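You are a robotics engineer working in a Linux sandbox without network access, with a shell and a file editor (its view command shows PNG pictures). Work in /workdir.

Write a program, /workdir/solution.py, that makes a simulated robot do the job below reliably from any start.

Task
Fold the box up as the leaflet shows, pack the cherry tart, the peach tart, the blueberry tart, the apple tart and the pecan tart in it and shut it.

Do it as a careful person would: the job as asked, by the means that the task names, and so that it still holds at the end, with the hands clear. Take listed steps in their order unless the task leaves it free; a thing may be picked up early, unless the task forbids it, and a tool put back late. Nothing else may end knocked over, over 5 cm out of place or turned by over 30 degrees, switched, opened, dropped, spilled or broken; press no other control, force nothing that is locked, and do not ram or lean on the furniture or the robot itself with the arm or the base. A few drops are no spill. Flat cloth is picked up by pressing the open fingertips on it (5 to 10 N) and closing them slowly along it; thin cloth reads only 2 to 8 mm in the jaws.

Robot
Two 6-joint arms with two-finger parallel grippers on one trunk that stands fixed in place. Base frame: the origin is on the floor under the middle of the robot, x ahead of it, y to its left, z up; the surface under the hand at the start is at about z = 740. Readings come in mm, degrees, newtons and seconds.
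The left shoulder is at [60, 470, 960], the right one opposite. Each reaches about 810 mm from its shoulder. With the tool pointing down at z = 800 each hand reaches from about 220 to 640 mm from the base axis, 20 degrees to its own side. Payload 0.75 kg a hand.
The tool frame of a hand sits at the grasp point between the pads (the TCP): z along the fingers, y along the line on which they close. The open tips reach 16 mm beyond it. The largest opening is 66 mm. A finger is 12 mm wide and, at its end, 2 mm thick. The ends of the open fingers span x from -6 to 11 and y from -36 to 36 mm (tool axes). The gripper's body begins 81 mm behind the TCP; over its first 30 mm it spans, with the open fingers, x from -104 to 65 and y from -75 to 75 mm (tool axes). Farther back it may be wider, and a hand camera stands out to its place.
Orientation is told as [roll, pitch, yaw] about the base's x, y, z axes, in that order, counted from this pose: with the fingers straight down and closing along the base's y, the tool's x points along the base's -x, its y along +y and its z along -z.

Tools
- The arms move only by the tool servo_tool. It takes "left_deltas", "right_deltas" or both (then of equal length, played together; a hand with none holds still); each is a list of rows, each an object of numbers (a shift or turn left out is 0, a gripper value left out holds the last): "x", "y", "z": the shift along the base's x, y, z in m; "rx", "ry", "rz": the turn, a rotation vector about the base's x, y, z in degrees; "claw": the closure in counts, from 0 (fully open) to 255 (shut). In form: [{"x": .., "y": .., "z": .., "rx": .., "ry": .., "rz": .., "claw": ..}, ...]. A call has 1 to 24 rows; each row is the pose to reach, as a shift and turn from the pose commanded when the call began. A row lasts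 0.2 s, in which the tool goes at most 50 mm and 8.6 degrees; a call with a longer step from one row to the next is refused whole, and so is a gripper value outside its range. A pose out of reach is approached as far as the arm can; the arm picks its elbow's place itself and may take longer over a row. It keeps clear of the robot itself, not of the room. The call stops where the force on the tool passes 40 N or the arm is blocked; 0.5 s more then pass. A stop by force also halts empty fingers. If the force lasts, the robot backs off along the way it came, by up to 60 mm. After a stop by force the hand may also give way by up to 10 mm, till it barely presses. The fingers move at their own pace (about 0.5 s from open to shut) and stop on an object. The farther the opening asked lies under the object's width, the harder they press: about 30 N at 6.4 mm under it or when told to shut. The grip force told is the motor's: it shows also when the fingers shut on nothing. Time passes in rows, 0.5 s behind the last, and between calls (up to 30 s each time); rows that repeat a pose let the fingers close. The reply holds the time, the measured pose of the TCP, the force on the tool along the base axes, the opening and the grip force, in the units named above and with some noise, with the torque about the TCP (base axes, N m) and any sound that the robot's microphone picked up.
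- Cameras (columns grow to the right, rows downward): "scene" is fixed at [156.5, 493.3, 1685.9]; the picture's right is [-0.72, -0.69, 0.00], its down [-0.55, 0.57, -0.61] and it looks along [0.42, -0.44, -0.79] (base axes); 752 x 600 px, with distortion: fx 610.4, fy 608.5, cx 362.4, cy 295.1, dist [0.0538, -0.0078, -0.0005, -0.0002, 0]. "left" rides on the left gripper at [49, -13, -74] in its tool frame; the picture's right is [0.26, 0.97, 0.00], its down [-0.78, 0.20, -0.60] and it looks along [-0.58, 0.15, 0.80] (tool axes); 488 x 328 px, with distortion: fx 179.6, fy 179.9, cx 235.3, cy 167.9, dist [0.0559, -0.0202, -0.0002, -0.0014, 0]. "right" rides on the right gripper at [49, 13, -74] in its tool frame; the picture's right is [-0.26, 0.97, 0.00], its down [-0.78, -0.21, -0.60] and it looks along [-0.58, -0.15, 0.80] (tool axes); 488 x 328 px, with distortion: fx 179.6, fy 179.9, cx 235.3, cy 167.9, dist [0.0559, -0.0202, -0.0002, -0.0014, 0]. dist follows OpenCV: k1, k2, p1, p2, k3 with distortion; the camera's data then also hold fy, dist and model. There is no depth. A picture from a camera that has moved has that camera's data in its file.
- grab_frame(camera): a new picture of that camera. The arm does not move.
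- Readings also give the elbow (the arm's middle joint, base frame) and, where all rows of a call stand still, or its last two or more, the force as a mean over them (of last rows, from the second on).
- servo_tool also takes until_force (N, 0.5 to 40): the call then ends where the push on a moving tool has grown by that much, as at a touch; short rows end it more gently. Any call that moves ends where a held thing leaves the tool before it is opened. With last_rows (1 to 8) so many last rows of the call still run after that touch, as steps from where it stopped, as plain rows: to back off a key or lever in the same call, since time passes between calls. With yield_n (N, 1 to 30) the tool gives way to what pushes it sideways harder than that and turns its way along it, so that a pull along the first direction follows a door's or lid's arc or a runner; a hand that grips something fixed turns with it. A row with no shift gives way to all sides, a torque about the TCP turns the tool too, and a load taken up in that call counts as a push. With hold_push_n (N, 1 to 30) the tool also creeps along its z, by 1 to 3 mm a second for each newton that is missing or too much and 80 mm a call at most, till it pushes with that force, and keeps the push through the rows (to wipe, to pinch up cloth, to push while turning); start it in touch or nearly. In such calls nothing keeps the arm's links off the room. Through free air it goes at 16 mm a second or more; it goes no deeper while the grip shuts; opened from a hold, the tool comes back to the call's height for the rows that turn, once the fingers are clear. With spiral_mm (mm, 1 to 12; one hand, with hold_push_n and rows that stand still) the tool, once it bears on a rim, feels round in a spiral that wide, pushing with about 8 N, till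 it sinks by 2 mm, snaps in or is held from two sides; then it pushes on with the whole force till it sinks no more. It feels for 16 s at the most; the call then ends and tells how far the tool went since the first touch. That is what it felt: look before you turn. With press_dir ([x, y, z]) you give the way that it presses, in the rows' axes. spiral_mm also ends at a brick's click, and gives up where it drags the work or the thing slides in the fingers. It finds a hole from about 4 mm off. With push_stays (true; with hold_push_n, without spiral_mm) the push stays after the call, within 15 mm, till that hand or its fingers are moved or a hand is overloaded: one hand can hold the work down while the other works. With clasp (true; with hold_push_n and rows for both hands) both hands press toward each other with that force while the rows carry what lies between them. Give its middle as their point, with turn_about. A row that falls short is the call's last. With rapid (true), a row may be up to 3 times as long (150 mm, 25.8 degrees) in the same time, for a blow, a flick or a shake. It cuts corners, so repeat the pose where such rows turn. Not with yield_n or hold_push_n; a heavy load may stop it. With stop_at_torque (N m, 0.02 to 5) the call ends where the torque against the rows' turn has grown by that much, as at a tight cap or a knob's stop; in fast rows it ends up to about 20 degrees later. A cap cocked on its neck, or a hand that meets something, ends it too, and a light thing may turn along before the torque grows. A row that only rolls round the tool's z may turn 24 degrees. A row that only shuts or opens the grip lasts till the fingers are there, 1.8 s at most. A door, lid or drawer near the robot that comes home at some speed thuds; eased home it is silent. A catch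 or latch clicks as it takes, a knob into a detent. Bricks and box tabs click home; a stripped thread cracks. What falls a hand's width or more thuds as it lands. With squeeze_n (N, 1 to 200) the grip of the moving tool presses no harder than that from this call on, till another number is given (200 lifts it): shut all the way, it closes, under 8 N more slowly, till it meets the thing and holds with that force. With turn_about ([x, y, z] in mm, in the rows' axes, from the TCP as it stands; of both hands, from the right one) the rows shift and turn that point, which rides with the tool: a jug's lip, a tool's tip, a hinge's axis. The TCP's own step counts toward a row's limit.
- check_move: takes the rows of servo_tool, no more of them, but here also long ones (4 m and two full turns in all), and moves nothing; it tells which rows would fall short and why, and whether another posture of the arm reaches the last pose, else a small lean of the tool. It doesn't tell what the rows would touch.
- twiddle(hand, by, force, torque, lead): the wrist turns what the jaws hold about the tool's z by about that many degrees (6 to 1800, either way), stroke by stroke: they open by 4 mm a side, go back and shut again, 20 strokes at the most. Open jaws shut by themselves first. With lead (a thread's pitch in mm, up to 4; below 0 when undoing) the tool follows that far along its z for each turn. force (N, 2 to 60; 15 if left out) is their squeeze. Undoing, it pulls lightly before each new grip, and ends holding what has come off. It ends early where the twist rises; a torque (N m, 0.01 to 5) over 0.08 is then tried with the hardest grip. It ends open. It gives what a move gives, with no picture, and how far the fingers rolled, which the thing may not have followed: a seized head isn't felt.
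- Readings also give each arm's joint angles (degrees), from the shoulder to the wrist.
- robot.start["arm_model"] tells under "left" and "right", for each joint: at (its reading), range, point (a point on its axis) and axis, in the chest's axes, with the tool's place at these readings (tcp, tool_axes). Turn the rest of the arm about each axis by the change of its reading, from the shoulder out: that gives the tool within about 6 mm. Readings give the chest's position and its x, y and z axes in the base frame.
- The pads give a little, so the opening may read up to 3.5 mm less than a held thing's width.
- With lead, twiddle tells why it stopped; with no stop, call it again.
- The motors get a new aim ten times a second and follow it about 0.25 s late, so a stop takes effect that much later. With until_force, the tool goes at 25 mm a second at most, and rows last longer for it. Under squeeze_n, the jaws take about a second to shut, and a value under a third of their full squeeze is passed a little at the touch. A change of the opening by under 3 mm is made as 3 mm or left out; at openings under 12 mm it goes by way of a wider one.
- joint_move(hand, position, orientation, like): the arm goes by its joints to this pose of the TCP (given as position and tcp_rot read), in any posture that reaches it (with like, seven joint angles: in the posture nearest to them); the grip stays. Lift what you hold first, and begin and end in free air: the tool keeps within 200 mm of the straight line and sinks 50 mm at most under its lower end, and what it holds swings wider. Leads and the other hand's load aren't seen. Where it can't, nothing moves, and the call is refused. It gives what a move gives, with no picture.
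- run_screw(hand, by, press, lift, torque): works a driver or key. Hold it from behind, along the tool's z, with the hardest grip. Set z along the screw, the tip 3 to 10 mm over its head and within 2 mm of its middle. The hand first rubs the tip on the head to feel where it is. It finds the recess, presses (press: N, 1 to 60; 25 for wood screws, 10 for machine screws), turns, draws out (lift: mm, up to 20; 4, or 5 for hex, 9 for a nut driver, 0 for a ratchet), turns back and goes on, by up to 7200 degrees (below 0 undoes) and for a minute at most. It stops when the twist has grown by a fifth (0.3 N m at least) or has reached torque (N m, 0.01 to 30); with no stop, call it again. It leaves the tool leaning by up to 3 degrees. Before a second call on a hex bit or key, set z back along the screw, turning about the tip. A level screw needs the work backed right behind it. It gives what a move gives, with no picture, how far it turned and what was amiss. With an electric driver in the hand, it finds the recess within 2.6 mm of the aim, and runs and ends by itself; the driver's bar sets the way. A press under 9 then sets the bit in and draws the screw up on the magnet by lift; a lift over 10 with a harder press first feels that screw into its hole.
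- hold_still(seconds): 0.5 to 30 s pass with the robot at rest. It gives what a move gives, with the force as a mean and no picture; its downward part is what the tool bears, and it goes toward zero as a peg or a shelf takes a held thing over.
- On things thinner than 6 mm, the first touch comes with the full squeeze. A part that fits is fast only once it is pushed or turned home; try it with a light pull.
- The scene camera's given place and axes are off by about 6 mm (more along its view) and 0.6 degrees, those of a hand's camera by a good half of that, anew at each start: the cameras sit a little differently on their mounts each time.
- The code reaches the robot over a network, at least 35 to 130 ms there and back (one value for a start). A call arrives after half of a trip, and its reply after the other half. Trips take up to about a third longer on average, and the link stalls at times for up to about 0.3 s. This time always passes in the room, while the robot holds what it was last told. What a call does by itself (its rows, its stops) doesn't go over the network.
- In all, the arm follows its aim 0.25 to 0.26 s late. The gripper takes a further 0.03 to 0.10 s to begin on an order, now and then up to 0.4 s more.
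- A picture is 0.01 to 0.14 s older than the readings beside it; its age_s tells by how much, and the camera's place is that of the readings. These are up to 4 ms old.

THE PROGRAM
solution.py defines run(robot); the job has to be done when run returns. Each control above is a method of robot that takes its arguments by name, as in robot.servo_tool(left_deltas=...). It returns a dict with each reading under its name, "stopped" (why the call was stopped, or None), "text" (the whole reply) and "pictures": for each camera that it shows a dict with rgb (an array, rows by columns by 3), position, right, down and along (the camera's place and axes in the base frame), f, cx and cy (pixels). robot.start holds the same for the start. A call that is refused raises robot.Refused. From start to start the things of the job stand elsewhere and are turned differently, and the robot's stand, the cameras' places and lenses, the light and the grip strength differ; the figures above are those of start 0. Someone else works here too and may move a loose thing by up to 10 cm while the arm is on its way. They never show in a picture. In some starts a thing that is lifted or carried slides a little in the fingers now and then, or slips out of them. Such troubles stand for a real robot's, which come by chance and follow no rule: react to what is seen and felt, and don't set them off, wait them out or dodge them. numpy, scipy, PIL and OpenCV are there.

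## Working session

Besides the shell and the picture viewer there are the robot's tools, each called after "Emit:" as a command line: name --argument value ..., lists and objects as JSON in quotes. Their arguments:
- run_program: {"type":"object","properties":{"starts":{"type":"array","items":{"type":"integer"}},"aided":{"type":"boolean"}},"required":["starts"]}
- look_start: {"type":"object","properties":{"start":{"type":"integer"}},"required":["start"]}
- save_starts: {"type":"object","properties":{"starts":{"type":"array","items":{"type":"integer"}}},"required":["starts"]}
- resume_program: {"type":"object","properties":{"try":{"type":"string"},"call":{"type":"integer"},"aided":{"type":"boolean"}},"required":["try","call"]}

Start 0 reads:
time_s: 0.0
left_position: [337.9, 104.9, 976.0]
left_tcp_rot: [0.6, 0.5, -0.1]
left_force: [-0.4, -0.7, 0.4]
left_ft_torque: [-0.01, 0.01, -0.02]
left_opening: 65.9
left_grasp_force: 0.1
left_joint angles: [52.7, 21.3, 0.0, 76.7, 0.0, 82.7, 52.5]
left_elbow: [160.1, 339.0, 1218.0]
right_position: [317.1, -157.0, 1052.4]
right_tcp_rot: [-0.5, 0.4, -0.3]
right_force: [-0.6, -0.6, 0.5]
right_ft_torque: [-0.02, 0.01, 0.02]
right_opening: 65.9
right_grasp_force: 0.1
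right_joint angles: [50.5, 9.4, 0.0, 79.5, 0.0, 91.7, 50.8]
right_elbow: [128.0, -387.0, 1246.0]
chest position: [0.1, 0.1, 959.9]
chest axes: [[1.0, -0.0004, 0.0], [0.0004, 1.0, 0.0], [0.0, 0.0, 1.0]]
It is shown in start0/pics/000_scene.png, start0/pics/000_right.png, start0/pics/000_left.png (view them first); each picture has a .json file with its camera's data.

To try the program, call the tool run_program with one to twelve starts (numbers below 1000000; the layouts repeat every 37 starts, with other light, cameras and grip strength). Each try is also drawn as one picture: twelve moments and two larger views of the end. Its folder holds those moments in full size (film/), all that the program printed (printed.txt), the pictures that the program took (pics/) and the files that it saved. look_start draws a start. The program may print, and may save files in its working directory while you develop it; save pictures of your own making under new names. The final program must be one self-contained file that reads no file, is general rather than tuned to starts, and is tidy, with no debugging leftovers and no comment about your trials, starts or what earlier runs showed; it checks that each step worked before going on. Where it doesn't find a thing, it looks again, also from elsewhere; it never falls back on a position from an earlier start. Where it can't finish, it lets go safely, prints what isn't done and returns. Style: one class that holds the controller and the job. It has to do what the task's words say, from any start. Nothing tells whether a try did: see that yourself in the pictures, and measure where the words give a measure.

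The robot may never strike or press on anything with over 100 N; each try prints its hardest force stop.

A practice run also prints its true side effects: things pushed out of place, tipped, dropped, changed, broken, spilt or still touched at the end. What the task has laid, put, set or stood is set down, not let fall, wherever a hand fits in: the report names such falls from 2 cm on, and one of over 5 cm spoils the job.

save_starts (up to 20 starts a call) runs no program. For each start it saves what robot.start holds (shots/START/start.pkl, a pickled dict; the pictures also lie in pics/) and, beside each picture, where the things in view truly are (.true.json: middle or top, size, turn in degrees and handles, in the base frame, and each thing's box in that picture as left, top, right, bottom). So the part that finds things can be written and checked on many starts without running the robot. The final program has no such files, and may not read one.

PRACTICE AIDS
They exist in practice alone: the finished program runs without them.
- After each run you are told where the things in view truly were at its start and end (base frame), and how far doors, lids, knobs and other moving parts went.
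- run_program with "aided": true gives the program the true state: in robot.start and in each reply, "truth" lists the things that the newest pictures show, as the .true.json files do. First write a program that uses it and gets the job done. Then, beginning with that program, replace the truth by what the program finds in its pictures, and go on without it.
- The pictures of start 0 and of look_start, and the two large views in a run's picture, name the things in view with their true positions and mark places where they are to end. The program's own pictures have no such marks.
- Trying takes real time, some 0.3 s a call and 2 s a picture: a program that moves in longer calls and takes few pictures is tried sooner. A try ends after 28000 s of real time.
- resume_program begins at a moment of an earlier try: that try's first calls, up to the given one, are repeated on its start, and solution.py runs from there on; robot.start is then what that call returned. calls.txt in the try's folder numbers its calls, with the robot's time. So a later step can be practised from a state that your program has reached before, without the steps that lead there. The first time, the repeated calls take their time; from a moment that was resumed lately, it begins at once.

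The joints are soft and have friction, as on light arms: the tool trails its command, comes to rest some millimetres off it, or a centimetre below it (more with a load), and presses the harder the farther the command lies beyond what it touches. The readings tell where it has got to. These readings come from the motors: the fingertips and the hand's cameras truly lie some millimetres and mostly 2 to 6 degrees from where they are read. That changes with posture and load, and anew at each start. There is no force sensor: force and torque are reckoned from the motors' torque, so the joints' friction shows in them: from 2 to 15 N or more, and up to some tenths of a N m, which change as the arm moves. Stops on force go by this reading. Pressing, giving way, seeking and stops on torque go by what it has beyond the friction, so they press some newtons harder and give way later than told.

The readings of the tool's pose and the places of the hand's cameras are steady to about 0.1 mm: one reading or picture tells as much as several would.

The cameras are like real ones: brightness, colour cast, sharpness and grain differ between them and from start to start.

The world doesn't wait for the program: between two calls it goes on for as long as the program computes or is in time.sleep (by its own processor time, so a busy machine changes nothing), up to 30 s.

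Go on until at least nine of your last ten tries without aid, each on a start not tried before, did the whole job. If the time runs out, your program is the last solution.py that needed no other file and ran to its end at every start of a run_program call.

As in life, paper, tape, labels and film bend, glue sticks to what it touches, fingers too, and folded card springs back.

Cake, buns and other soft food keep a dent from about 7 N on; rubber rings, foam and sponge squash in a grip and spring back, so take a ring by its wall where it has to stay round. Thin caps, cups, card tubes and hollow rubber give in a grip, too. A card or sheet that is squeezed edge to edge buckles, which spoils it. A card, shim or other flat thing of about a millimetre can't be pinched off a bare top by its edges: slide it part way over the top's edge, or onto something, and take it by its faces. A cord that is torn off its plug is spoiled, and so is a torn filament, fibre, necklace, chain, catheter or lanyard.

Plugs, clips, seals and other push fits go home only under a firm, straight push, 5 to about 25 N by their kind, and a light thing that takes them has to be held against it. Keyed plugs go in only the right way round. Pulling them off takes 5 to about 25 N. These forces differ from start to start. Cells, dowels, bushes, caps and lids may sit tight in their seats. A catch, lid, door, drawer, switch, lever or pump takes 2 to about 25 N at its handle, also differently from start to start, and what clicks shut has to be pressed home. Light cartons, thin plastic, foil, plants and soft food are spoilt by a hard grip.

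```bash
cd /workdir; ls -laR . | head -50; cat start0/pics/*.json | head -150; nproc; free -g; python3 -V
```

```text
.:
total 16
drwxr-xr-x  4 agent agent 4096 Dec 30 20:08 .
drwxr-xr-x 22 root  root  4096 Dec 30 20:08 ..
drwxr-xr-x  2 agent agent 4096 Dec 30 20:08 pics
drwxr-xr-x  3 agent agent 4096 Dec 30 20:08 start0

./pics:
total 8
drwxr-xr-x 2 agent agent 4096 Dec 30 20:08 .
drwxr-xr-x 4 agent agent 4096 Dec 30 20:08 ..

./start0:
total 12
drwxr-xr-x 3 agent agent 4096 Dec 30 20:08 .
drwxr-xr-x 4 agent agent 4096 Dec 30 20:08 ..
drwxr-xr-x 2 agent agent 4096 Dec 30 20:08 pics

./start0/pics:
total 1100
drwxr-xr-x 2 agent agent   4096 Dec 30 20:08 .
drwxr-xr-x 3 agent agent   4096 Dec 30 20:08 ..
-rw-r--r-- 1 agent agent    275 Jan  1  1970 000_left.json
-rw-r--r-- 1 agent agent 256834 Jan  1  1970 000_left.png
-rw-r--r-- 1 agent agent    279 Jan  1  1970 000_right.json
-rw-r--r-- 1 agent agent 186654 Jan  1  1970 000_right.png
-rw-r--r-- 1 agent agent    276 Jan  1  1970 000_scene.json
-rw-r--r-- 1 agent agent 656364 Jan  1  1970 000_scene.png
{"position": [291.1, 91.8, 1050.7], "right": [-0.2524, 0.9676, 0.0116], "down": [0.7821, 0.1969, 0.5911], "along": [0.5697, 0.1582, -0.8064], "f": 179.6, "cx": 235.3, "cy": 167.9, "fy": 179.9, "dist": [0.0559, -0.0202, -0.0002, -0.0014, 0], "model": "radial", "age_s": 0.025}{"position": [269.4, -143.1, 1126.3], "right": [0.2626, 0.9649, -0.0107], "down": [0.7793, -0.2055, 0.5921], "along": [0.5691, -0.1638, -0.8058], "f": 179.6, "cx": 235.3, "cy": 167.9, "fy": 179.9, "dist": [0.0559, -0.0202, -0.0002, -0.0014, 0], "model": "radial", "age_s": 0.026}{"position": [156.5, 493.3, 1685.9], "right": [-0.724, -0.6898, 0.0], "down": [-0.5457, 0.5728, -0.6116], "along": [0.4219, -0.4428, -0.7911], "f": 610.4, "cx": 362.4, "cy": 295.1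, "fy": 608.5, "dist": [0.0538, -0.0078, -0.0005, -0.0002, 0], "model": "radial", "age_s": 0.027}2
               total        used        free      shared  buff/cache   available
Mem:               3           0           3           0           0           3
Swap:              0           0           0
Python 3.13.15
```

View /workdir/start0/pics/000_scene.png

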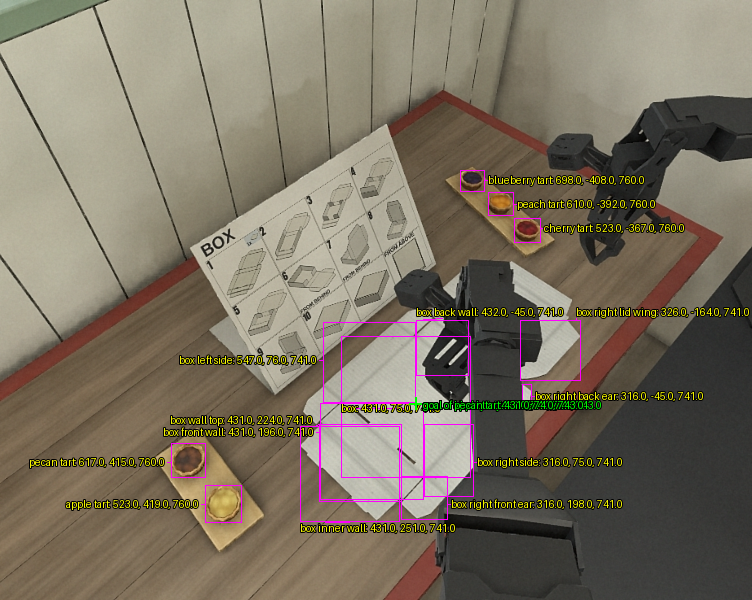

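View /workdir/start0/pics/000_left.png

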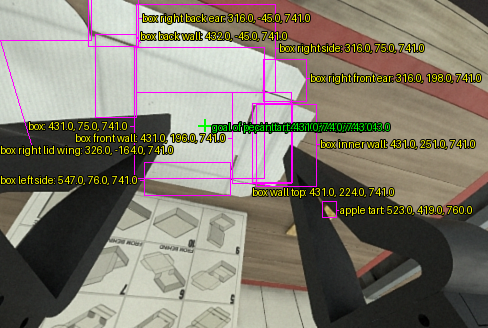

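View /workdir/start0/pics/000_right.png

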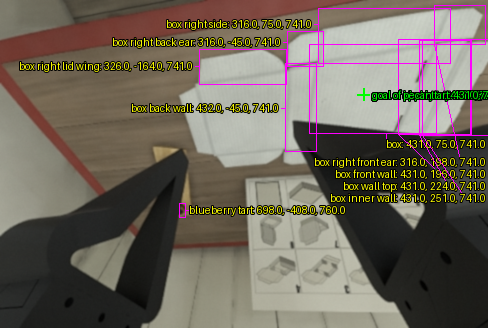

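Emit:
save_starts --starts '[0,1,2,3,4,5,6,7,8,9,10,11,12,13,14,15,16,17,18,19]'

```text
shots/0: start.pkl, pics/000_scene.true.json, pics/000_right.true.json, pics/000_left.true.json
shots/1: start.pkl, pics/000_scene.true.json, pics/000_right.true.json, pics/000_left.true.json
shots/2: start.pkl, pics/000_scene.true.json, pics/000_right.true.json, pics/000_left.true.json
shots/3: start.pkl, pics/000_scene.true.json, pics/000_right.true.json, pics/000_left.true.json
shots/4: start.pkl, pics/000_scene.true.json, pics/000_right.true.json, pics/000_left.true.json
shots/5: start.pkl, pics/000_scene.true.json, pics/000_right.true.json, pics/000_left.true.json
shots/6: start.pkl, pics/000_scene.true.json, pics/000_right.true.json, pics/000_left.true.json
shots/7: start.pkl, pics/000_scene.true.json, pics/000_right.true.json, pics/000_left.true.json
shots/8: start.pkl, pics/000_scene.true.json, pics/000_right.true.json, pics/000_left.true.json
shots/9: start.pkl, pics/000_scene.true.json, pics/000_right.true.json, pics/000_left.true.json
shots/10: start.pkl, pics/000_scene.true.json, pics/000_right.true.json, pics/000_left.true.json
shots/11: start.pkl, pics/000_scene.true.json, pics/000_right.true.json, pics/000_left.true.json
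shots/12: start.pkl, pics/000_scene.true.json, pics/000_right.true.json, pics/000_left.true.json
shots/13: start.pkl, pics/000_scene.true.json, pics/000_right.true.json, pics/000_left.true.json
shots/14: start.pkl, pics/000_scene.true.json, pics/000_right.true.json, pics/000_left.true.json
shots/15: start.pkl, pics/000_scene.true.json, pics/000_right.true.json, pics/000_left.true.json
shots/16: start.pkl, pics/000_scene.true.json, pics/000_right.true.json, pics/000_left.true.json
shots/17: start.pkl, pics/000_scene.true.json, pics/000_right.true.json, pics/000_left.true.json
shots/18: start.pkl, pics/000_scene.true.json, pics/000_right.true.json, pics/000_left.true.json
shots/19: start.pkl, pics/000_scene.true.json, pics/000_right.true.json, pics/000_left.true.json
```

```bash
cd /workdir; ls -R shots/0; cat shots/0/pics/000_scene.true.json; python3 -c "
import pickle
d=pickle.load(open('shots/0/start.pkl','rb'))
for k,v in d.items():
    if k!='pictures': print(k, repr(v))
for k,v in d['pictures'].items(): print(k,{a:(b if a!='rgb' else b.shape) for a,b in v.items()})
"; pip list 2>/dev/null
```

```text
shots/0:
pics
start.pkl

shots/0/pics:
000_left.json
000_left.png
000_left.true.json
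000_right.json
000_right.png
000_right.true.json
000_scene.json
000_scene.png
000_scene.true.json
{"time_s": 0.0, "things": [{"name": "box", "centre": [431.0, 75.0, 741.0], "size": [183.0, 193.0, 3.0], "yaw": -180.0, "tilt": 0, "foot_top_z": [740.0, 743.0], "box": [341, 336, 470, 477]}, {"name": "cherry tart", "centre": [523.0, -367.0, 760.0], "size": [52.0, 52.0, 20.0], "yaw": -103.0, "tilt": 0, "foot_top_z": [750.0, 770.0], "box": [514, 218, 540, 242]}, {"name": "box inside", "top": [431.0, 74.0, 743.0], "size": [156.0, 156.0], "yaw": -180.0}, {"name": "peach tart", "centre": [610.0, -392.0, 760.0], "size": [52.0, 52.0, 20.0], "yaw": -63.0, "tilt": 0, "foot_top_z": [750.0, 770.0], "box": [488, 192, 513, 215]}, {"name": "blueberry tart", "centre": [698.0, -408.0, 760.0], "size": [52.0, 52.0, 20.0], "yaw": -23.0, "tilt": 0, "foot_top_z": [750.0, 770.0], "box": [460, 170, 484, 191]}, {"name": "apple tart", "centre": [523.0, 419.0, 760.0], "size": [52.0, 52.0, 20.0], "yaw": 25.0, "tilt": 0, "foot_top_z": [750.0, 770.0], "box": [205, 485, 241, 522]}, {"name": "pecan tart", "centre": [617.0, 415.0, 760.0], "size": [52.0, 52.0, 20.0], "yaw": 65.0, "tilt": 0, "foot_top_z": [750.0, 770.0], "box": [171, 443, 205, 477]}, {"name": "box right side", "centre": [316.0, 75.0, 741.0], "moves": "turns", "axis": [0.0, 1.0, 0.0], "pivot": [340.0, 75.0, 741.0], "now": 0.0, "shut_open": [90.0, 0.0], "box": [424, 424, 473, 496]}, {"name": "box right front ear", "centre": [316.0, 198.0, 741.0], "handles": [[320.0, 220.0, 741.0]], "moves": "turns", "axis": [1.0, 0.0, 0.0], "pivot": [315.0, 168.0, 741.0], "now": -0.0, "shut_open": [90.0, 0.0], "box": [401, 476, 447, 519]}, {"name": "box front wall", "centre": [431.0, 196.0, 741.0], "moves": "turns", "axis": [1.0, 0.0, 0.0], "pivot": [431.0, 172.0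, 741.0], "now": -0.0, "shut_open": [90.0, 0.0], "box": [320, 403, 423, 499]}, {"name": "box wall top", "centre": [431.0, 224.0, 741.0], "moves": "turns", "axis": [1.0, 0.0, 0.0], "pivot": [431.0, 220.0, 741.0], "now": -0.0, "shut_open": [90.0, 0.0], "box": [319, 424, 401, 501]}, {"name": "box right back ear", "centre": [316.0, -45.0, 741.0], "handles": [[320.0, -65.0, 741.0]], "moves": "turns", "axis": [-1.0, 0.0, 0.0], "pivot": [315.0, -18.0, 741.0], "now": 0.0, "shut_open": [90.0, 0.0], "box": [522, 384, 531, 408]}, {"name": "box inner wall", "centre": [431.0, 251.0, 741.0], "handles": [[431.0, 266.0, 741.0]], "moves": "turns", "axis": [1.0, 0.0, 0.0], "pivot": [431.0, 227.0, 741.0], "now": 0.0, "shut_open": [90.0, 0.0], "box": [300, 426, 399, 521]}, {"name": "box back wall", "centre": [432.0, -45.0, 741.0], "moves": "turns", "axis": [-1.0, 0.0, 0.0], "pivot": [431.0, -21.0, 741.0], "now": -0.0, "shut_open": [90.0, 0.0], "box": [416, 320, 468, 375]}, {"name": "box right lid wing", "centre": [326.0, -164.0, 741.0], "handles": [[313.0, -175.0, 741.0]], "moves": "turns", "axis": [0.0, 1.0, 0.0], "pivot": [345.0, -161.0, 741.0], "now": 0.0, "shut_open": [90.0, 0.0], "box": [520, 320, 580, 380]}, {"name": "box left side", "centre": [547.0, 76.0, 741.0], "moves": "turns", "axis": [0.0, -1.0, 0.0], "pivot": [523.0, 76.0, 741.0], "now": 0.0, "shut_open": [90.0, 0.0], "box": [323, 322, 415, 402]}]}stopped None
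text 'time_s: 0.0\nleft_position: [337.9, 104.9, 976.0]\nleft_tcp_rot: [0.6, 0.5, -0.1]\nleft_force: [-0.4, -0.7, 0.4]\nleft_ft_torque: [-0.01, 0.01, -0.02]\nleft_opening: 65.9\nleft_grasp_force: 0.1\nleft_joint angles: [52.7, 21.3, 0.0, 76.7, 0.0, 82.7, 52.5]\nleft_elbow: [160.1, 339.0, 1218.0]\nright_position: [317.1, -157.0, 1052.4]\nright_tcp_rot: [-0.5, 0.4, -0.3]\nright_force: [-0.6, -0.6, 0.5]\nright_ft_torque: [-0.02, 0.01, 0.02]\nright_opening: 65.9\nright_grasp_force: 0.1\nright_joint angles: [50.5, 9.4, 0.0, 79.5, 0.0, 91.7, 50.8]\nright_elbow: [128.0, -387.0, 1246.0]\nchest position: [0.1, 0.1, 959.9]\nchest axes: [[1.0, -0.0004, 0.0], [0.0004, 1.0, 0.0], [0.0, 0.0, 1.0]]'
time_s 0.0
left_position [337.9, 104.9, 976.0]
left_tcp_rot [0.6, 0.5, -0.1]
left_force [-0.4, -0.7, 0.4]
left_ft_torque [-0.01, 0.01, -0.02]
left_opening 65.9
left_grasp_force 0.1
left_joint angles [52.7, 21.3, 0.0, 76.7, 0.0, 82.7, 52.5]
left_elbow [160.1, 339.0, 1218.0]
right_position [317.1, -157.0, 1052.4]
right_tcp_rot [-0.5, 0.4, -0.3]
right_force [-0.6, -0.6, 0.5]
right_ft_torque [-0.02, 0.01, 0.02]
right_opening 65.9
right_grasp_force 0.1
right_joint angles [50.5, 9.4, 0.0, 79.5, 0.0, 91.7, 50.8]
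right_elbow [128.0, -387.0, 1246.0]
chest position [0.1, 0.1, 959.9]
chest axes [[1.0, -0.0004, 0.0], [0.0004, 1.0, 0.0], [0.0, 0.0, 1.0]]
arm_model {'left': {'at': [52.69, 21.33, 0.0, 76.75, 0.04, 82.71, 52.52], 'range': [[-175.0, 175.0], [-104.0, 70.0], [0.0, 0.0], [2.0, 178.0], [-175.0, 175.0], [-105.0, 126.0], [-175.0, 175.0]], 'point': [[60.0, 470.0, -48.0], [60.0, 470.0, 0.0], [60.0, 470.0, 0.0], [159.8, 339.1, 257.8], [279.8, 181.6, 229.7], [339.8, 102.8, 215.6], [338.9, 103.9, 110.9]], 'axis': [[0.0, 0.0, -1.0], [0.7954, 0.6061, 0.0], [0.0, 0.0, 0.0], [0.7954, 0.6061, 0.0], [-0.6001, 0.7875, 0.1405], [0.7953, 0.6062, -0.0007], [0.0088, -0.0105, 0.9999]], 'slides': [False, False, False, False, False, False, False], 'tcp': [338.1, 104.9, 15.9], 'tool_axes': [[-1.0, 0.0021, 0.0081], [0.0022, 0.9999, 0.0105], [-0.0081, 0.0105, -0.9999]]}, 'right': {'at': [50.54, 9.36, 0.0, 79.53, 0.05, 91.74, 50.8], 'range': [[-175.0, 175.0], [-104.0, 70.0], [0.0, 0.0], [2.0, 178.0], [-175.0, 175.0], [-105.0, 126.0], [-175.0, 175.0]], 'point': [[60.0, -470.0, -48.1], [60.0, -470.0, 0.0], [60.0, -470.0, 0.0], [128.3, -387.0, 286.3], [255.4, -232.6, 290.2], [319.0, -155.4, 292.1], [318.2, -156.2, 187.4]], 'axis': [[0.0, 0.0, 1.0], [-0.7721, 0.6355, 0.0], [0.0, 0.0, 0.0], [-0.7721, 0.6355, 0.0], [0.6354, 0.7719, 0.0194], [-0.7721, 0.6355, 0.0009], [-0.0077, -0.008, -0.9999]], 'slides': [False, False, False, False, False, False, False], 'tcp': [317.5, -157.0, 92.4], 'tool_axes': [[-1.0, 0.0053, 0.0069], [0.0052, 1.0, -0.008], [-0.0069, -0.008, -0.9999]]}}
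scene {'position': array([ 156.5,  493.3, 1685.9]), 'right': array([-0.724 , -0.6898,  0.    ]), 'down': array([-0.5457,  0.5728, -0.6116]), 'along': array([ 0.4219, -0.4428, -0.7911]), 'f': 610.4, 'cx': 362.4, 'cy': 295.1, 'fy': 608.5, 'dist': array([ 0.0538, -0.0078, -0.0005, -0.0002,  0.    ]), 'model': 'radial', 'age_s': 0.027, 'rgb': (600, 752, 3)}
right {'position': array([ 269.4, -143.1, 1126.3]), 'right': array([ 0.2626,  0.9649, -0.0107]), 'down': array([ 0.7793, -0.2055,  0.5921]), 'along': array([ 0.5691, -0.1638, -0.8058]), 'f': 179.6, 'cx': 235.3, 'cy': 167.9, 'fy': 179.9, 'dist': array([ 0.0559, -0.0202, -0.0002, -0.0014,  0.    ]), 'model': 'radial', 'age_s': 0.026, 'rgb': (328, 488, 3)}
left {'position': array([ 291.1,   91.8, 1050.7]), 'right': array([-0.2524,  0.9676,  0.0116]), 'down': array([0.7821, 0.1969, 0.5911]), 'along': array([ 0.5697,  0.1582, -0.8064]), 'f': 179.6, 'cx': 235.3, 'cy': 167.9, 'fy': 179.9, 'dist': array([ 0.0559, -0.0202, -0.0002, -0.0014,  0.    ]), 'model': 'radial', 'age_s': 0.025, 'rgb': (328, 488, 3)}
```

Emit:
save_starts --starts '[20,21,22,23,24,25,26,27,28,29,30,31,32,33,34,35,36]'

```text
shots/20: start.pkl, pics/000_scene.true.json, pics/000_right.true.json, pics/000_left.true.json
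shots/21: start.pkl, pics/000_scene.true.json, pics/000_right.true.json, pics/000_left.true.json
shots/22: start.pkl, pics/000_scene.true.json, pics/000_right.true.json, pics/000_left.true.json
shots/23: start.pkl, pics/000_scene.true.json, pics/000_right.true.json, pics/000_left.true.json
shots/24: start.pkl, pics/000_scene.true.json, pics/000_right.true.json, pics/000_left.true.json
shots/25: start.pkl, pics/000_scene.true.json, pics/000_right.true.json, pics/000_left.true.json
shots/26: start.pkl, pics/000_scene.true.json, pics/000_right.true.json, pics/000_left.true.json
shots/27: start.pkl, pics/000_scene.true.json, pics/000_right.true.json, pics/000_left.true.json
shots/28: start.pkl, pics/000_scene.true.json, pics/000_right.true.json, pics/000_left.true.json
shots/29: start.pkl, pics/000_scene.true.json, pics/000_right.true.json, pics/000_left.true.json
shots/30: start.pkl, pics/000_scene.true.json, pics/000_right.true.json, pics/000_left.true.json
shots/31: start.pkl, pics/000_scene.true.json, pics/000_right.true.json, pics/000_left.true.json
shots/32: start.pkl, pics/000_scene.true.json, pics/000_right.true.json, pics/000_left.true.json
shots/33: start.pkl, pics/000_scene.true.json, pics/000_right.true.json, pics/000_left.true.json
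shots/34: start.pkl, pics/000_scene.true.json, pics/000_right.true.json, pics/000_left.true.json
shots/35: start.pkl, pics/000_scene.true.json, pics/000_right.true.json, pics/000_left.true.json
shots/36: start.pkl, pics/000_scene.true.json, pics/000_right.true.json, pics/000_left.true.json
```

```bash
cd /workdir; mkdir -p tools v; cat > tools/mont.py <<'E'
import sys,pickle,numpy as np,cv2
def mont(ims,cols,scale=1.0):
    ims=[cv2.resize(i,None,fx=scale,fy=scale,interpolation=cv2.INTER_AREA if scale<1 else cv2.INTER_CUBIC) for i in ims]
    h=max(i.shape[0] for i in ims);w=max(i.shape[1] for i in ims)
    rows=(len(ims)+cols-1)//cols
    o=np.zeros((rows*h,cols*w,3),np.uint8)
    for k,i in enumerate(ims):
        o[k//cols*h:k//cols*h+i.shape[0],k%cols*w:k%cols*w+i.shape[1]]=i
    return o
E
python3 - <<'E'
import sys;sys.path.insert(0,'tools')
from mont import *
import json
ims=[]
for s in range(37):
    d=pickle.load(open(f'shots/{s}/start.pkl','rb'))
    im=d['pictures']['scene']['rgb'][:,:,::-1].copy()
    cv2.putText(im,str(s),(10,40),0,1.2,(0,0,255),2)
    ims.append(im)
    th={}
    for c in ['scene','left','right']:
        for t in json.load(open(f'shots/{s}/pics/000_{c}.true.json'))['things']: th[t['name']]=t
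    b=th['box']
    print(s,b['centre'],b['size'],b['yaw'],th.get('box inside',{}).get('size'),[ (n[:3],[int(x) for x in t['centre']],t['size'][0],t['size'][2]) for n,t in th.items() if 'tart' in n], d['pictures']['scene']['position'])
cv2.imwrite('v/m0.png',mont(ims[:12],4,0.62))
cv2.imwrite('v/m1.png',mont(ims[12:24],4,0.62))
cv2.imwrite('v/m2.png',mont(ims[24:36],4,0.62))
E
```

```text
0 [431.0, 75.0, 741.0] [183.0, 193.0, 3.0] -180.0 [156.0, 156.0] [('che', [523, -367, 760], 52.0, 20.0), ('pea', [610, -392, 760], 52.0, 20.0), ('blu', [698, -408, 760], 52.0, 20.0), ('app', [523, 419, 760], 52.0, 20.0), ('pec', [617, 415, 760], 52.0, 20.0)] [ 156.5  493.3 1685.9]
1 [390.0, 73.0, 741.0] [183.0, 193.0, 3.0] 147.0 [156.0, 156.0] [('che', [405, -430, 760], 52.0, 20.0), ('pea', [465, -362, 760], 52.0, 20.0), ('blu', [518, -289, 760], 52.0, 20.0), ('app', [466, 507, 760], 52.0, 20.0), ('pec', [553, 473, 760], 52.0, 20.0)] [ 320.  -705.4 1537. ]
2 [409.0, 4.0, 741.0] [183.0, 193.0, 3.0] 151.0 [156.0, 156.0] [('che', [425, -386, 760], 52.0, 20.0), ('pea', [514, -371, 760], 52.0, 20.0), ('blu', [601, -348, 760], 52.0, 20.0), ('app', [510, 373, 760], 52.0, 20.0), ('pec', [604, 370, 760], 52.0, 20.0)] [ 152.7 -685.9 1478.4]
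3 [401.0, 148.0, 741.0] [183.0, 193.0, 3.0] 143.0 [156.0, 156.0] [('che', [445, -520, 760], 52.0, 20.0), ('pea', [447, -430, 760], 52.0, 20.0), ('blu', [440, -340, 760], 52.0, 20.0), ('app', [683, 447, 760], 52.0, 20.0), ('pec', [598, 407, 760], 52.0, 20.0)] [ 292.3  671.4 1692.7]
4 [361.0, -12.0, 741.0] [183.0, 193.0, 3.0] -10.0 [156.0, 156.0] [('che', [308, -324, 760], 52.0, 20.0), ('pea', [397, -311, 760], 52.0, 20.0), ('blu', [484, -289, 760], 52.0, 20.0), ('app', [308, 472, 760], 52.0, 20.0), ('pec', [359, 551, 760], 52.0, 20.0)] [ -43.4 -317.8 1705.2]
5 [420.0, 98.0, 741.0] [183.0, 193.0, 3.0] -176.0 [156.0, 156.0] [('che', [381, -425, 760], 52.0, 20.0), ('pea', [460, -383, 760], 52.0, 20.0), ('blu', [535, -332, 760], 52.0, 20.0), ('app', [389, 559, 760], 52.0, 20.0), ('pec', [295, 564, 760], 52.0, 20.0)] [  57.   911.7 1439.6]
6 [375.0, 143.0, 741.0] [183.0, 193.0, 3.0] -155.0 [156.0, 156.0] [('che', [623, -452, 760], 52.0, 20.0), ('pea', [547, -403, 760], 52.0, 20.0), ('blu', [468, -361, 760], 52.0, 20.0), ('app', [392, 498, 760], 52.0, 20.0), ('pec', [485, 513, 760], 52.0, 20.0)] [ 103.1 1147.8 1635.4]
7 [464.0, -21.0, 741.0] [183.0, 193.0, 3.0] -175.0 [156.0, 156.0] [('che', [274, -467, 760], 52.0, 20.0), ('pea', [350, -516, 760], 52.0, 20.0), ('blu', [430, -558, 760], 52.0, 20.0), ('app', [498, 374, 760], 52.0, 20.0), ('pec', [471, 284, 760], 52.0, 20.0)] [  43.  -863.9 1958.1]
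8 [432.0, 175.0, 741.0] [183.0, 193.0, 3.0] 172.0 [156.0, 156.0] [('che', [541, -274, 760], 52.0, 20.0), ('pea', [451, -287, 760], 52.0, 20.0), ('blu', [364, -308, 760], 52.0, 20.0), ('app', [578, 480, 760], 52.0, 20.0), ('pec', [487, 459, 760], 52.0, 20.0)] [  61.3  818.  1419.2]
9 [414.0, -105.0, 741.0] [183.0, 193.0, 3.0] 15.0 [156.0, 156.0] [('che', [547, -506, 760], 52.0, 20.0), ('pea', [614, -445, 760], 52.0, 20.0), ('blu', [674, -378, 760], 52.0, 20.0), ('app', [378, 399, 760], 52.0, 20.0), ('pec', [471, 414, 760], 52.0, 20.0)] [   3.8  317.6 1694.7]
10 [392.0, -23.0, 741.0] [183.0, 193.0, 3.0] 148.0 [156.0, 156.0] [('che', [326, -444, 760], 52.0, 20.0), ('pea', [326, -534, 760], 52.0, 20.0), ('blu', [336, -624, 760], 52.0, 20.0), ('app', [399, 405, 760], 52.0, 20.0), ('pec', [350, 324, 760], 52.0, 20.0)] [-305.6 1044.1 2096.5]
11 [415.0, 126.0, 741.0] [183.0, 193.0, 3.0] 176.0 [156.0, 156.0] [('che', [499, -315, 760], 52.0, 20.0), ('pea', [447, -388, 760], 52.0, 20.0), ('blu', [403, -467, 760], 52.0, 20.0), ('app', [424, 452, 760], 52.0, 20.0), ('pec', [503, 504, 760], 52.0, 20.0)] [-155.2  586.9 2002.2]
12 [364.0, -73.0, 741.0] [183.0, 193.0, 3.0] 170.0 [156.0, 156.0] [('che', [444, -499, 760], 52.0, 20.0), ('pea', [533, -487, 760], 52.0, 20.0), ('blu', [621, -467, 760], 52.0, 20.0), ('app', [441, 477, 760], 52.0, 20.0), ('pec', [371, 414, 760], 52.0, 20.0)] [-243.3 -894.8 2272.9]
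13 [397.0, -151.0, 741.0] [183.0, 193.0, 3.0] 148.0 [156.0, 156.0] [('che', [539, -484, 760], 52.0, 20.0), ('pea', [477, -551, 760], 52.0, 20.0), ('blu', [423, -622, 760], 52.0, 20.0), ('app', [453, 340, 760], 52.0, 20.0), ('pec', [364, 309, 760], 52.0, 20.0)] [ 226.9  710.4 1476.7]
14 [428.0, 88.0, 741.0] [183.0, 193.0, 3.0] 176.0 [156.0, 156.0] [('che', [621, -509, 760], 52.0, 20.0), ('pea', [621, -419, 760], 52.0, 20.0), ('blu', [612, -329, 760], 52.0, 20.0), ('app', [390, 517, 760], 52.0, 20.0), ('pec', [347, 434, 760], 52.0, 20.0)] [-687.3 1081.8 1876.1]
15 [430.0, 179.0, 741.0] [183.0, 193.0, 3.0] 178.0 [156.0, 156.0] [('che', [499, -377, 760], 52.0, 20.0), ('pea', [418, -337, 760], 52.0, 20.0), ('blu', [333, -306, 760], 52.0, 20.0), ('app', [433, 583, 760], 52.0, 20.0), ('pec', [393, 498, 760], 52.0, 20.0)] [ 318.   658.8 1718.1]
16 [349.0, 18.0, 741.0] [183.0, 193.0, 3.0] 176.0 [156.0, 156.0] [('che', [596, -591, 760], 52.0, 20.0), ('pea', [568, -506, 760], 52.0, 20.0), ('blu', [531, -424, 760], 52.0, 20.0), ('app', [508, 412, 760], 52.0, 20.0), ('pec', [471, 499, 760], 52.0, 20.0)] [ 190.3  911.3 1913.9]
17 [464.0, 57.0, 741.0] [183.0, 193.0, 3.0] -172.0 [156.0, 156.0] [('che', [587, -413, 760], 52.0, 20.0), ('pea', [506, -453, 760], 52.0, 20.0), ('blu', [430, -501, 760], 52.0, 20.0), ('app', [487, 356, 760], 52.0, 20.0), ('pec', [467, 448, 760], 52.0, 20.0)] [-178.   555.3 1998.8]
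18 [474.0, 28.0, 741.0] [183.0, 193.0, 3.0] 159.0 [156.0, 156.0] [('che', [329, -426, 760], 52.0, 20.0), ('pea', [416, -401, 760], 52.0, 20.0), ('blu', [500, -369, 760], 52.0, 20.0), ('app', [546, 442, 760], 52.0, 20.0), ('pec', [627, 491, 760], 52.0, 20.0)] [ 298.3 -692.8 1580.3]
19 [454.0, 65.0, 741.0] [183.0, 193.0, 3.0] -178.0 [156.0, 156.0] [('che', [517, -561, 760], 52.0, 20.0), ('pea', [480, -479, 760], 52.0, 20.0), ('blu', [434, -401, 760], 52.0, 20.0), ('app', [501, 457, 760], 52.0, 20.0), ('pec', [495, 551, 760], 52.0, 20.0)] [ 287.5 -853.2 1526.7]
20 [437.0, 105.0, 741.0] [183.0, 193.0, 3.0] 150.0 [156.0, 156.0] [('che', [517, -355, 760], 52.0, 20.0), ('pea', [529, -444, 760], 52.0, 20.0), ('blu', [549, -532, 760], 52.0, 20.0), ('app', [552, 497, 760], 52.0, 20.0), ('pec', [483, 434, 760], 52.0, 20.0)] [-983.7 1223.  2160.2]
21 [476.0, 32.0, 741.0] [183.0, 193.0, 3.0] -177.0 [156.0, 156.0] [('che', [409, -465, 760], 52.0, 20.0), ('pea', [361, -541, 760], 52.0, 20.0), ('blu', [321, -622, 760], 52.0, 20.0), ('app', [395, 391, 760], 52.0, 20.0), ('pec', [328, 324, 760], 52.0, 20.0)] [  87.6  425.1 1749. ]
22 [361.0, 40.0, 741.0] [183.0, 193.0, 3.0] -162.0 [156.0, 156.0] [('che', [360, -645, 760], 52.0, 20.0), ('pea', [334, -558, 760], 52.0, 20.0), ('blu', [300, -475, 760], 52.0, 20.0), ('app', [409, 318, 760], 52.0, 20.0), ('pec', [315, 320, 760], 52.0, 20.0)] [ 122.1 -423.3 1838.1]
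23 [323.0, 91.0, 741.0] [183.0, 193.0, 3.0] -161.0 [156.0, 156.0] [('che', [565, -297, 760], 52.0, 20.0), ('pea', [524, -378, 760], 52.0, 20.0), ('blu', [492, -462, 760], 52.0, 20.0), ('app', [572, 489, 760], 52.0, 20.0), ('pec', [479, 501, 760], 52.0, 20.0)] [-693.1  953.7 2020.7]
24 [405.0, 46.0, 741.0] [183.0, 193.0, 3.0] -175.0 [156.0, 156.0] [('che', [446, -450, 760], 52.0, 20.0), ('pea', [516, -506, 760], 52.0, 20.0), ('blu', [592, -556, 760], 52.0, 20.0), ('app', [485, 422, 760], 52.0, 20.0), ('pec', [534, 502, 760], 52.0, 20.0)] [ 199.5 -874.1 2017.9]
25 [412.0, 113.0, 741.0] [183.0, 193.0, 3.0] 144.0 [156.0, 156.0] [('che', [633, -362, 760], 52.0, 20.0), ('pea', [562, -417, 760], 52.0, 20.0), ('blu', [496, -479, 760], 52.0, 20.0), ('app', [451, 450, 760], 52.0, 20.0), ('pec', [527, 505, 760], 52.0, 20.0)] [ 265.4  946.4 1909.5]
26 [389.0, 61.0, 741.0] [183.0, 193.0, 3.0] -174.0 [156.0, 156.0] [('che', [336, -574, 760], 52.0, 20.0), ('pea', [417, -535, 760], 52.0, 20.0), ('blu', [494, -488, 760], 52.0, 20.0), ('app', [534, 333, 760], 52.0, 20.0), ('pec', [626, 350, 760], 52.0, 20.0)] [  99.3  714.7 1925.3]
27 [376.0, 97.0, 741.0] [183.0, 193.0, 3.0] 153.0 [156.0, 156.0] [('che', [307, -379, 760], 52.0, 20.0), ('pea', [395, -399, 760], 52.0, 20.0), ('blu', [484, -410, 760], 52.0, 20.0), ('app', [439, 479, 760], 52.0, 20.0), ('pec', [355, 436, 760], 52.0, 20.0)] [-469.6 -953.1 2012.4]
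28 [450.0, 56.0, 741.0] [183.0, 193.0, 3.0] 178.0 [156.0, 156.0] [('che', [619, -432, 760], 52.0, 20.0), ('pea', [529, -426, 760], 52.0, 20.0), ('blu', [439, -429, 760], 52.0, 20.0), ('app', [552, 434, 760], 52.0, 20.0), ('pec', [468, 476, 760], 52.0, 20.0)] [ 253.9 -743.3 1535.5]
29 [393.0, 125.0, 741.0] [183.0, 193.0, 3.0] 176.0 [156.0, 156.0] [('che', [396, -375, 760], 52.0, 20.0), ('pea', [425, -460, 760], 52.0, 20.0), ('blu', [462, -542, 760], 52.0, 20.0), ('app', [537, 389, 760], 52.0, 20.0), ('pec', [619, 342, 760], 52.0, 20.0)] [  56.3  810.5 1843.2]
30 [389.0, -100.0, 741.0] [183.0, 193.0, 3.0] 0.0 [156.0, 156.0] [('che', [343, -477, 760], 52.0, 20.0), ('pea', [432, -493, 760], 52.0, 20.0), ('blu', [522, -500, 760], 52.0, 20.0), ('app', [404, 372, 760], 52.0, 20.0), ('pec', [314, 345, 760], 52.0, 20.0)] [  46.4 -913.5 1215.1]
31 [408.0, 91.0, 741.0] [183.0, 193.0, 3.0] 152.0 [156.0, 156.0] [('che', [437, -537, 760], 52.0, 20.0), ('pea', [474, -454, 760], 52.0, 20.0), ('blu', [503, -369, 760], 52.0, 20.0), ('app', [486, 376, 760], 52.0, 20.0), ('pec', [541, 453, 760], 52.0, 20.0)] [-520.   611.3 1674.1]
32 [330.0, 70.0, 741.0] [183.0, 193.0, 3.0] 159.0 [156.0, 156.0] [('che', [516, -312, 760], 52.0, 20.0), ('pea', [605, -298, 760], 52.0, 20.0), ('blu', [692, -275, 760], 52.0, 20.0), ('app', [424, 415, 760], 52.0, 20.0), ('pec', [335, 444, 760], 52.0, 20.0)] [-349.6 1048.1 2073.2]
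33 [365.0, 39.0, 741.0] [183.0, 193.0, 3.0] -157.0 [156.0, 156.0] [('che', [373, -398, 760], 52.0, 20.0), ('pea', [461, -420, 760], 52.0, 20.0), ('blu', [550, -434, 760], 52.0, 20.0), ('app', [439, 451, 760], 52.0, 20.0), ('pec', [516, 505, 760], 52.0, 20.0)] [ 260.9 -705.3 1563.8]
34 [474.0, -2.0, 741.0] [183.0, 193.0, 3.0] 163.0 [156.0, 156.0] [('che', [321, -443, 760], 52.0, 20.0), ('pea', [410, -462, 760], 52.0, 20.0), ('blu', [499, -472, 760], 52.0, 20.0), ('app', [501, 378, 760], 52.0, 20.0), ('pec', [540, 292, 760], 52.0, 20.0)] [ 236.7 -837.7 1353.5]
35 [478.0, -16.0, 741.0] [183.0, 193.0, 3.0] 171.0 [156.0, 156.0] [('che', [398, -526, 760], 52.0, 20.0), ('pea', [488, -536, 760], 52.0, 20.0), ('blu', [578, -536, 760], 52.0, 20.0), ('app', [331, 299, 760], 52.0, 20.0), ('pec', [418, 336, 760], 52.0, 20.0)] [-425.5 -641.6 1795.3]
36 [450.0, 120.0, 741.0] [183.0, 193.0, 3.0] 171.0 [156.0, 156.0] [('blu', [407, -398, 760], 52.0, 20.0), ('app', [503, 494, 760], 52.0, 20.0), ('pec', [488, 401, 760], 52.0, 20.0)] [ 136.3  733.2 1545.3]
```

View /workdir/v/m0.png

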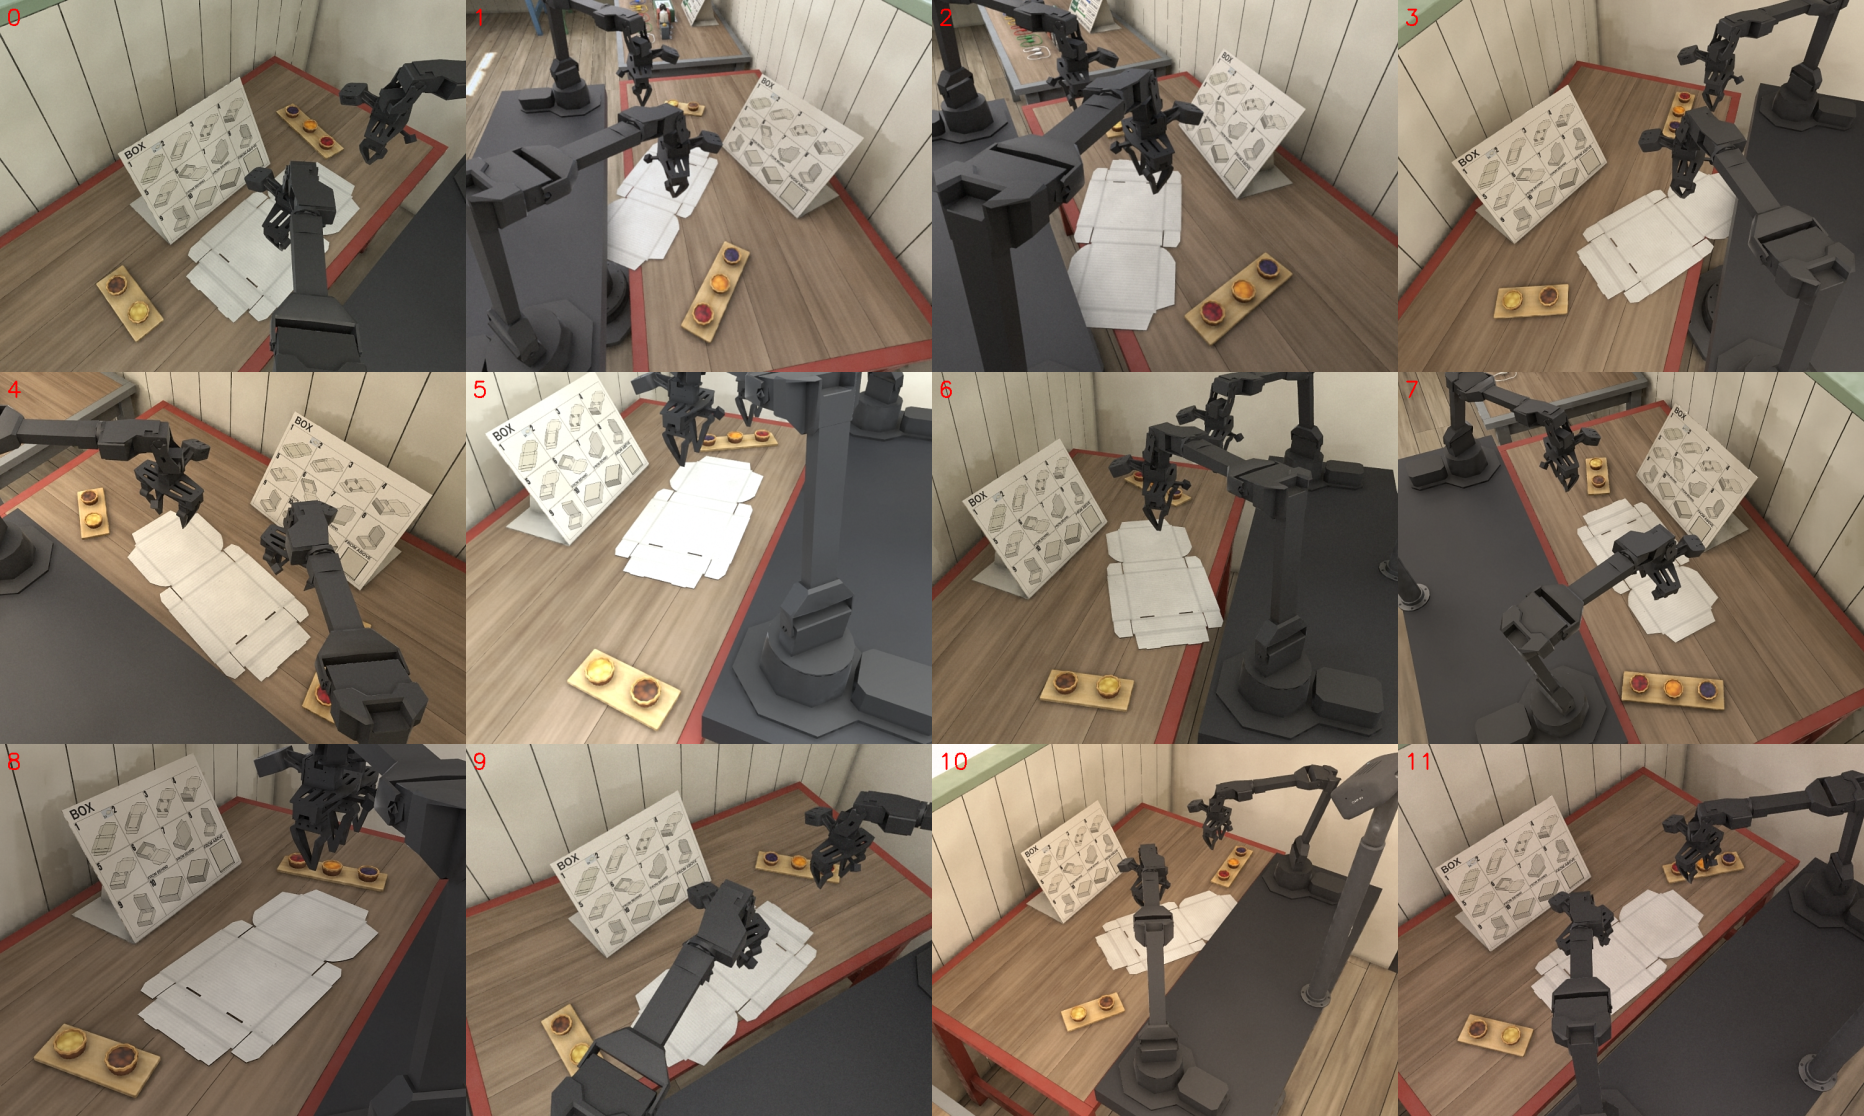

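```bash
cd /workdir; python3 - <<'E'
import sys;sys.path.insert(0,'tools')
from mont import *
import json
d=pickle.load(open('shots/8/start.pkl','rb'))
im=d['pictures']['scene']['rgb'][:,:,::-1].copy()
cv2.imwrite('v/a.png',cv2.resize(im,None,fx=2.2,fy=2.2,interpolation=cv2.INTER_CUBIC))
# all part data
for s in [8,30,4,5]:
    th={}
    for c in ['scene','left','right']:
        for t in json.load(open(f'shots/{s}/pics/000_{c}.true.json'))['things']: th[t['name']]=t
    b=th['box'];a=np.radians(b['yaw']);R=np.array([[np.cos(a),np.sin(a),0],[-np.sin(a),np.cos(a),0],[0,0,1]])
    print(s)
    for n,t in th.items():
        if 'pivot' in t:
            f=lambda p:np.round(R@(np.array(p)-b['centre']),1)
            print(' ',n,'c',f(t['centre']),'piv',f(t['pivot']),'ax',np.round(R@t['axis'],2),[f(h) for h in t.get('handles',[])],t['now'],t['shut_open'])
E
```

```text
8
  box lid c [ -0.9 236.2   0. ] piv [ -0.2 145.4   0. ] ax [1.   0.01 0.  ] [] 0.0 [90.0, 0.0]
  box right lid wing c [104.6 239.9   0. ] piv [ 85.8 237.3   0. ] ax [ 0.01 -1.    0.  ] [array([118.2, 250.9,   0. ])] 0.0 [90.0, 0.0]
  box lid flap c [ -1.3 347.2   0. ] piv [ -1.7 328.    0. ] ax [1.   0.01 0.  ] [array([ -1.2, 360.3,   0. ])] 0.0 [90.0, 0.0]
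  box back wall c [ -0.9 121.1   0. ] piv [-0.5 96.9  0. ] ax [1.   0.01 0.  ] [] -0.0 [90.0, 0.0]
  box right back ear c [115.3 121.2   0. ] piv [116.   94.1   0. ] ax [1.   0.01 0.  ] [array([110.3, 141.7,   0. ])] 0.0 [90.0, 0.0]
  box left lid wing c [-106.4  239.5    0. ] piv [-87.7 236.1   0. ] ax [-0.01  1.    0.  ] [array([-119.9,  249.7,    0. ])] 0.0 [90.0, 0.0]
  box right side c [116.    1.2   0. ] piv [91.8  0.8  0. ] ax [ 0.01 -1.    0.  ] [] 0.0 [90.0, 0.0]
  box left back ear c [-115.8  120.     0. ] piv [-116.    92.8    0. ] ax [1.   0.01 0.  ] [array([-106.6,  140.5,    0. ])] 0.0 [90.0, 0.0]
  box right front ear c [ 116.1 -122.     0. ] piv [117.  -92.6   0. ] ax [-1.   -0.01  0.  ] [array([ 112.2, -144.8,    0. ])] -0.0 [90.0, 0.0]
30
  box inner wall c [  -2. -175.    0.] piv [  -1. -151.    0.] ax [-1.    0.01  0.  ] [array([  -2., -190.,    0.])] 0.0 [90.0, 0.0]
  box wall top c [  -1. -148.    0.] piv [  -1. -144.    0.] ax [-1.    0.01  0.  ] [] -0.0 [90.0, 0.0]
  box back wall c [  1. 121.   0.] piv [ 0. 97.  0.] ax [ 1.   -0.01  0.  ] [] -0.0 [90.0, 0.0]
  box left back ear c [-115.  121.    0.] piv [-116.   94.    0.] ax [ 1.   -0.01  0.  ] [array([-105.,  142.,    0.])] 0.0 [90.0, 0.0]
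  box lid c [  2. 236.   0.] piv [  1. 145.   0.] ax [ 1.   -0.01  0.  ] [] 0.0 [90.0, 0.0]
  box front wall c [  -1. -121.    0.] piv [ -1. -96.   0.] ax [-1.    0.01  0.  ] [] -0.0 [90.0, 0.0]
  box left lid wing c [-104.  241.    0.] piv [-85. 237.   0.] ax [0.01 1.   0.  ] [array([-117.,  251.,    0.])] 0.0 [90.0, 0.0]
  box right front ear c [ 114. -123.    0.] piv [115. -94.   0.] ax [-1.    0.01  0.  ] [array([ 110., -146.,    0.])] -0.0 [90.0, 0.0]
4
  box front wall c [   1.  -120.7    0. ] piv [  0.7 -96.3   0. ] ax [-1. -0.  0.] [] -0.0 [90.0, 0.0]
  box wall top c [   0.7 -148.1    0. ] piv [   1. -144.    0.] ax [-1. -0.  0.] [] -0.0 [90.0, 0.0]
  box right front ear c [ 116.9 -121.6    0. ] piv [116.8 -92.1   0. ] ax [-1. -0.  0.] [array([ 112.7, -143.6,    0. ])] -0.0 [90.0, 0.0]
  box inner wall c [   1.3 -174.4    0. ] piv [   1.3 -151.1    0. ] ax [-1. -0.  0.] [array([   1.1, -190.7,    0. ])] 0.0 [90.0, 0.0]
  box right side c [115.6   1.1   0. ] piv [91.2  0.9  0. ] ax [ 0. -1.  0.] [] 0.0 [90.0, 0.0]
  box left front ear c [-114.4 -122.7    0. ] piv [-115.5  -93.5    0. ] ax [-1. -0.  0.] [array([-104.3, -145.3,    0. ])] -0.0 [90.0, 0.0]
  box left back ear c [-116.5  119.6    0. ] piv [-116.9   93.1    0. ] ax [1. 0. 0.] [array([-107. ,  140.5,    0. ])] 0.0 [90.0, 0.0]
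  box back wall c [ -1.  120.7   0. ] piv [-0.9 97.3  0. ] ax [1. 0. 0.] [] -0.0 [90.0, 0.0]
5
  box right lid wing c [106.9 239.1   0. ] piv [ 88.6 235.4   0. ] ax [-0.01 -1.    0.  ] [array([120.7, 249.2,   0. ])] 0.0 [90.0, 0.0]
  box right back ear c [115.6 119.2   0. ] piv [116.7  92.1   0. ] ax [ 1.   -0.01  0.  ] [array([112. , 139.5,   0. ])] 0.0 [90.0, 0.0]
  box lid c [  1.5 236.5   0. ] piv [  1.1 144.3   0. ] ax [ 1.   -0.01  0.  ] [] 0.0 [90.0, 0.0]
  box back wall c [  0.4 120.3   0. ] piv [ 0.7 96.2  0. ] ax [ 1.   -0.01  0.  ] [] -0.0 [90.0, 0.0]
  box front wall c [  -1.5 -121.2    0. ] piv [ -0.8 -97.2   0. ] ax [-1.    0.01  0.  ] [] -0.0 [90.0, 0.0]
  box wall top c [  -1.3 -148.3    0. ] piv [  -1.1 -144.3    0. ] ax [-1.    0.01  0.  ] [] -0.0 [90.0, 0.0]
  box right front ear c [ 114.7 -123.3    0. ] piv [115.7 -94.3   0. ] ax [-1.    0.01  0.  ] [array([ 110.1, -146. ,    0. ])] -0.0 [90.0, 0.0]
  box inner wall c [  -1.2 -175.3    0. ] piv [  -1.6 -151.3    0. ] ax [-1.    0.01  0.  ] [array([  -1.3, -190.4,    0. ])] 0.0 [90.0, 0.0]
  box right side c [115.2  -1.    0. ] piv [91.2 -0.4  0. ] ax [-0.01 -1.    0.  ] [] 0.0 [90.0, 0.0]
```

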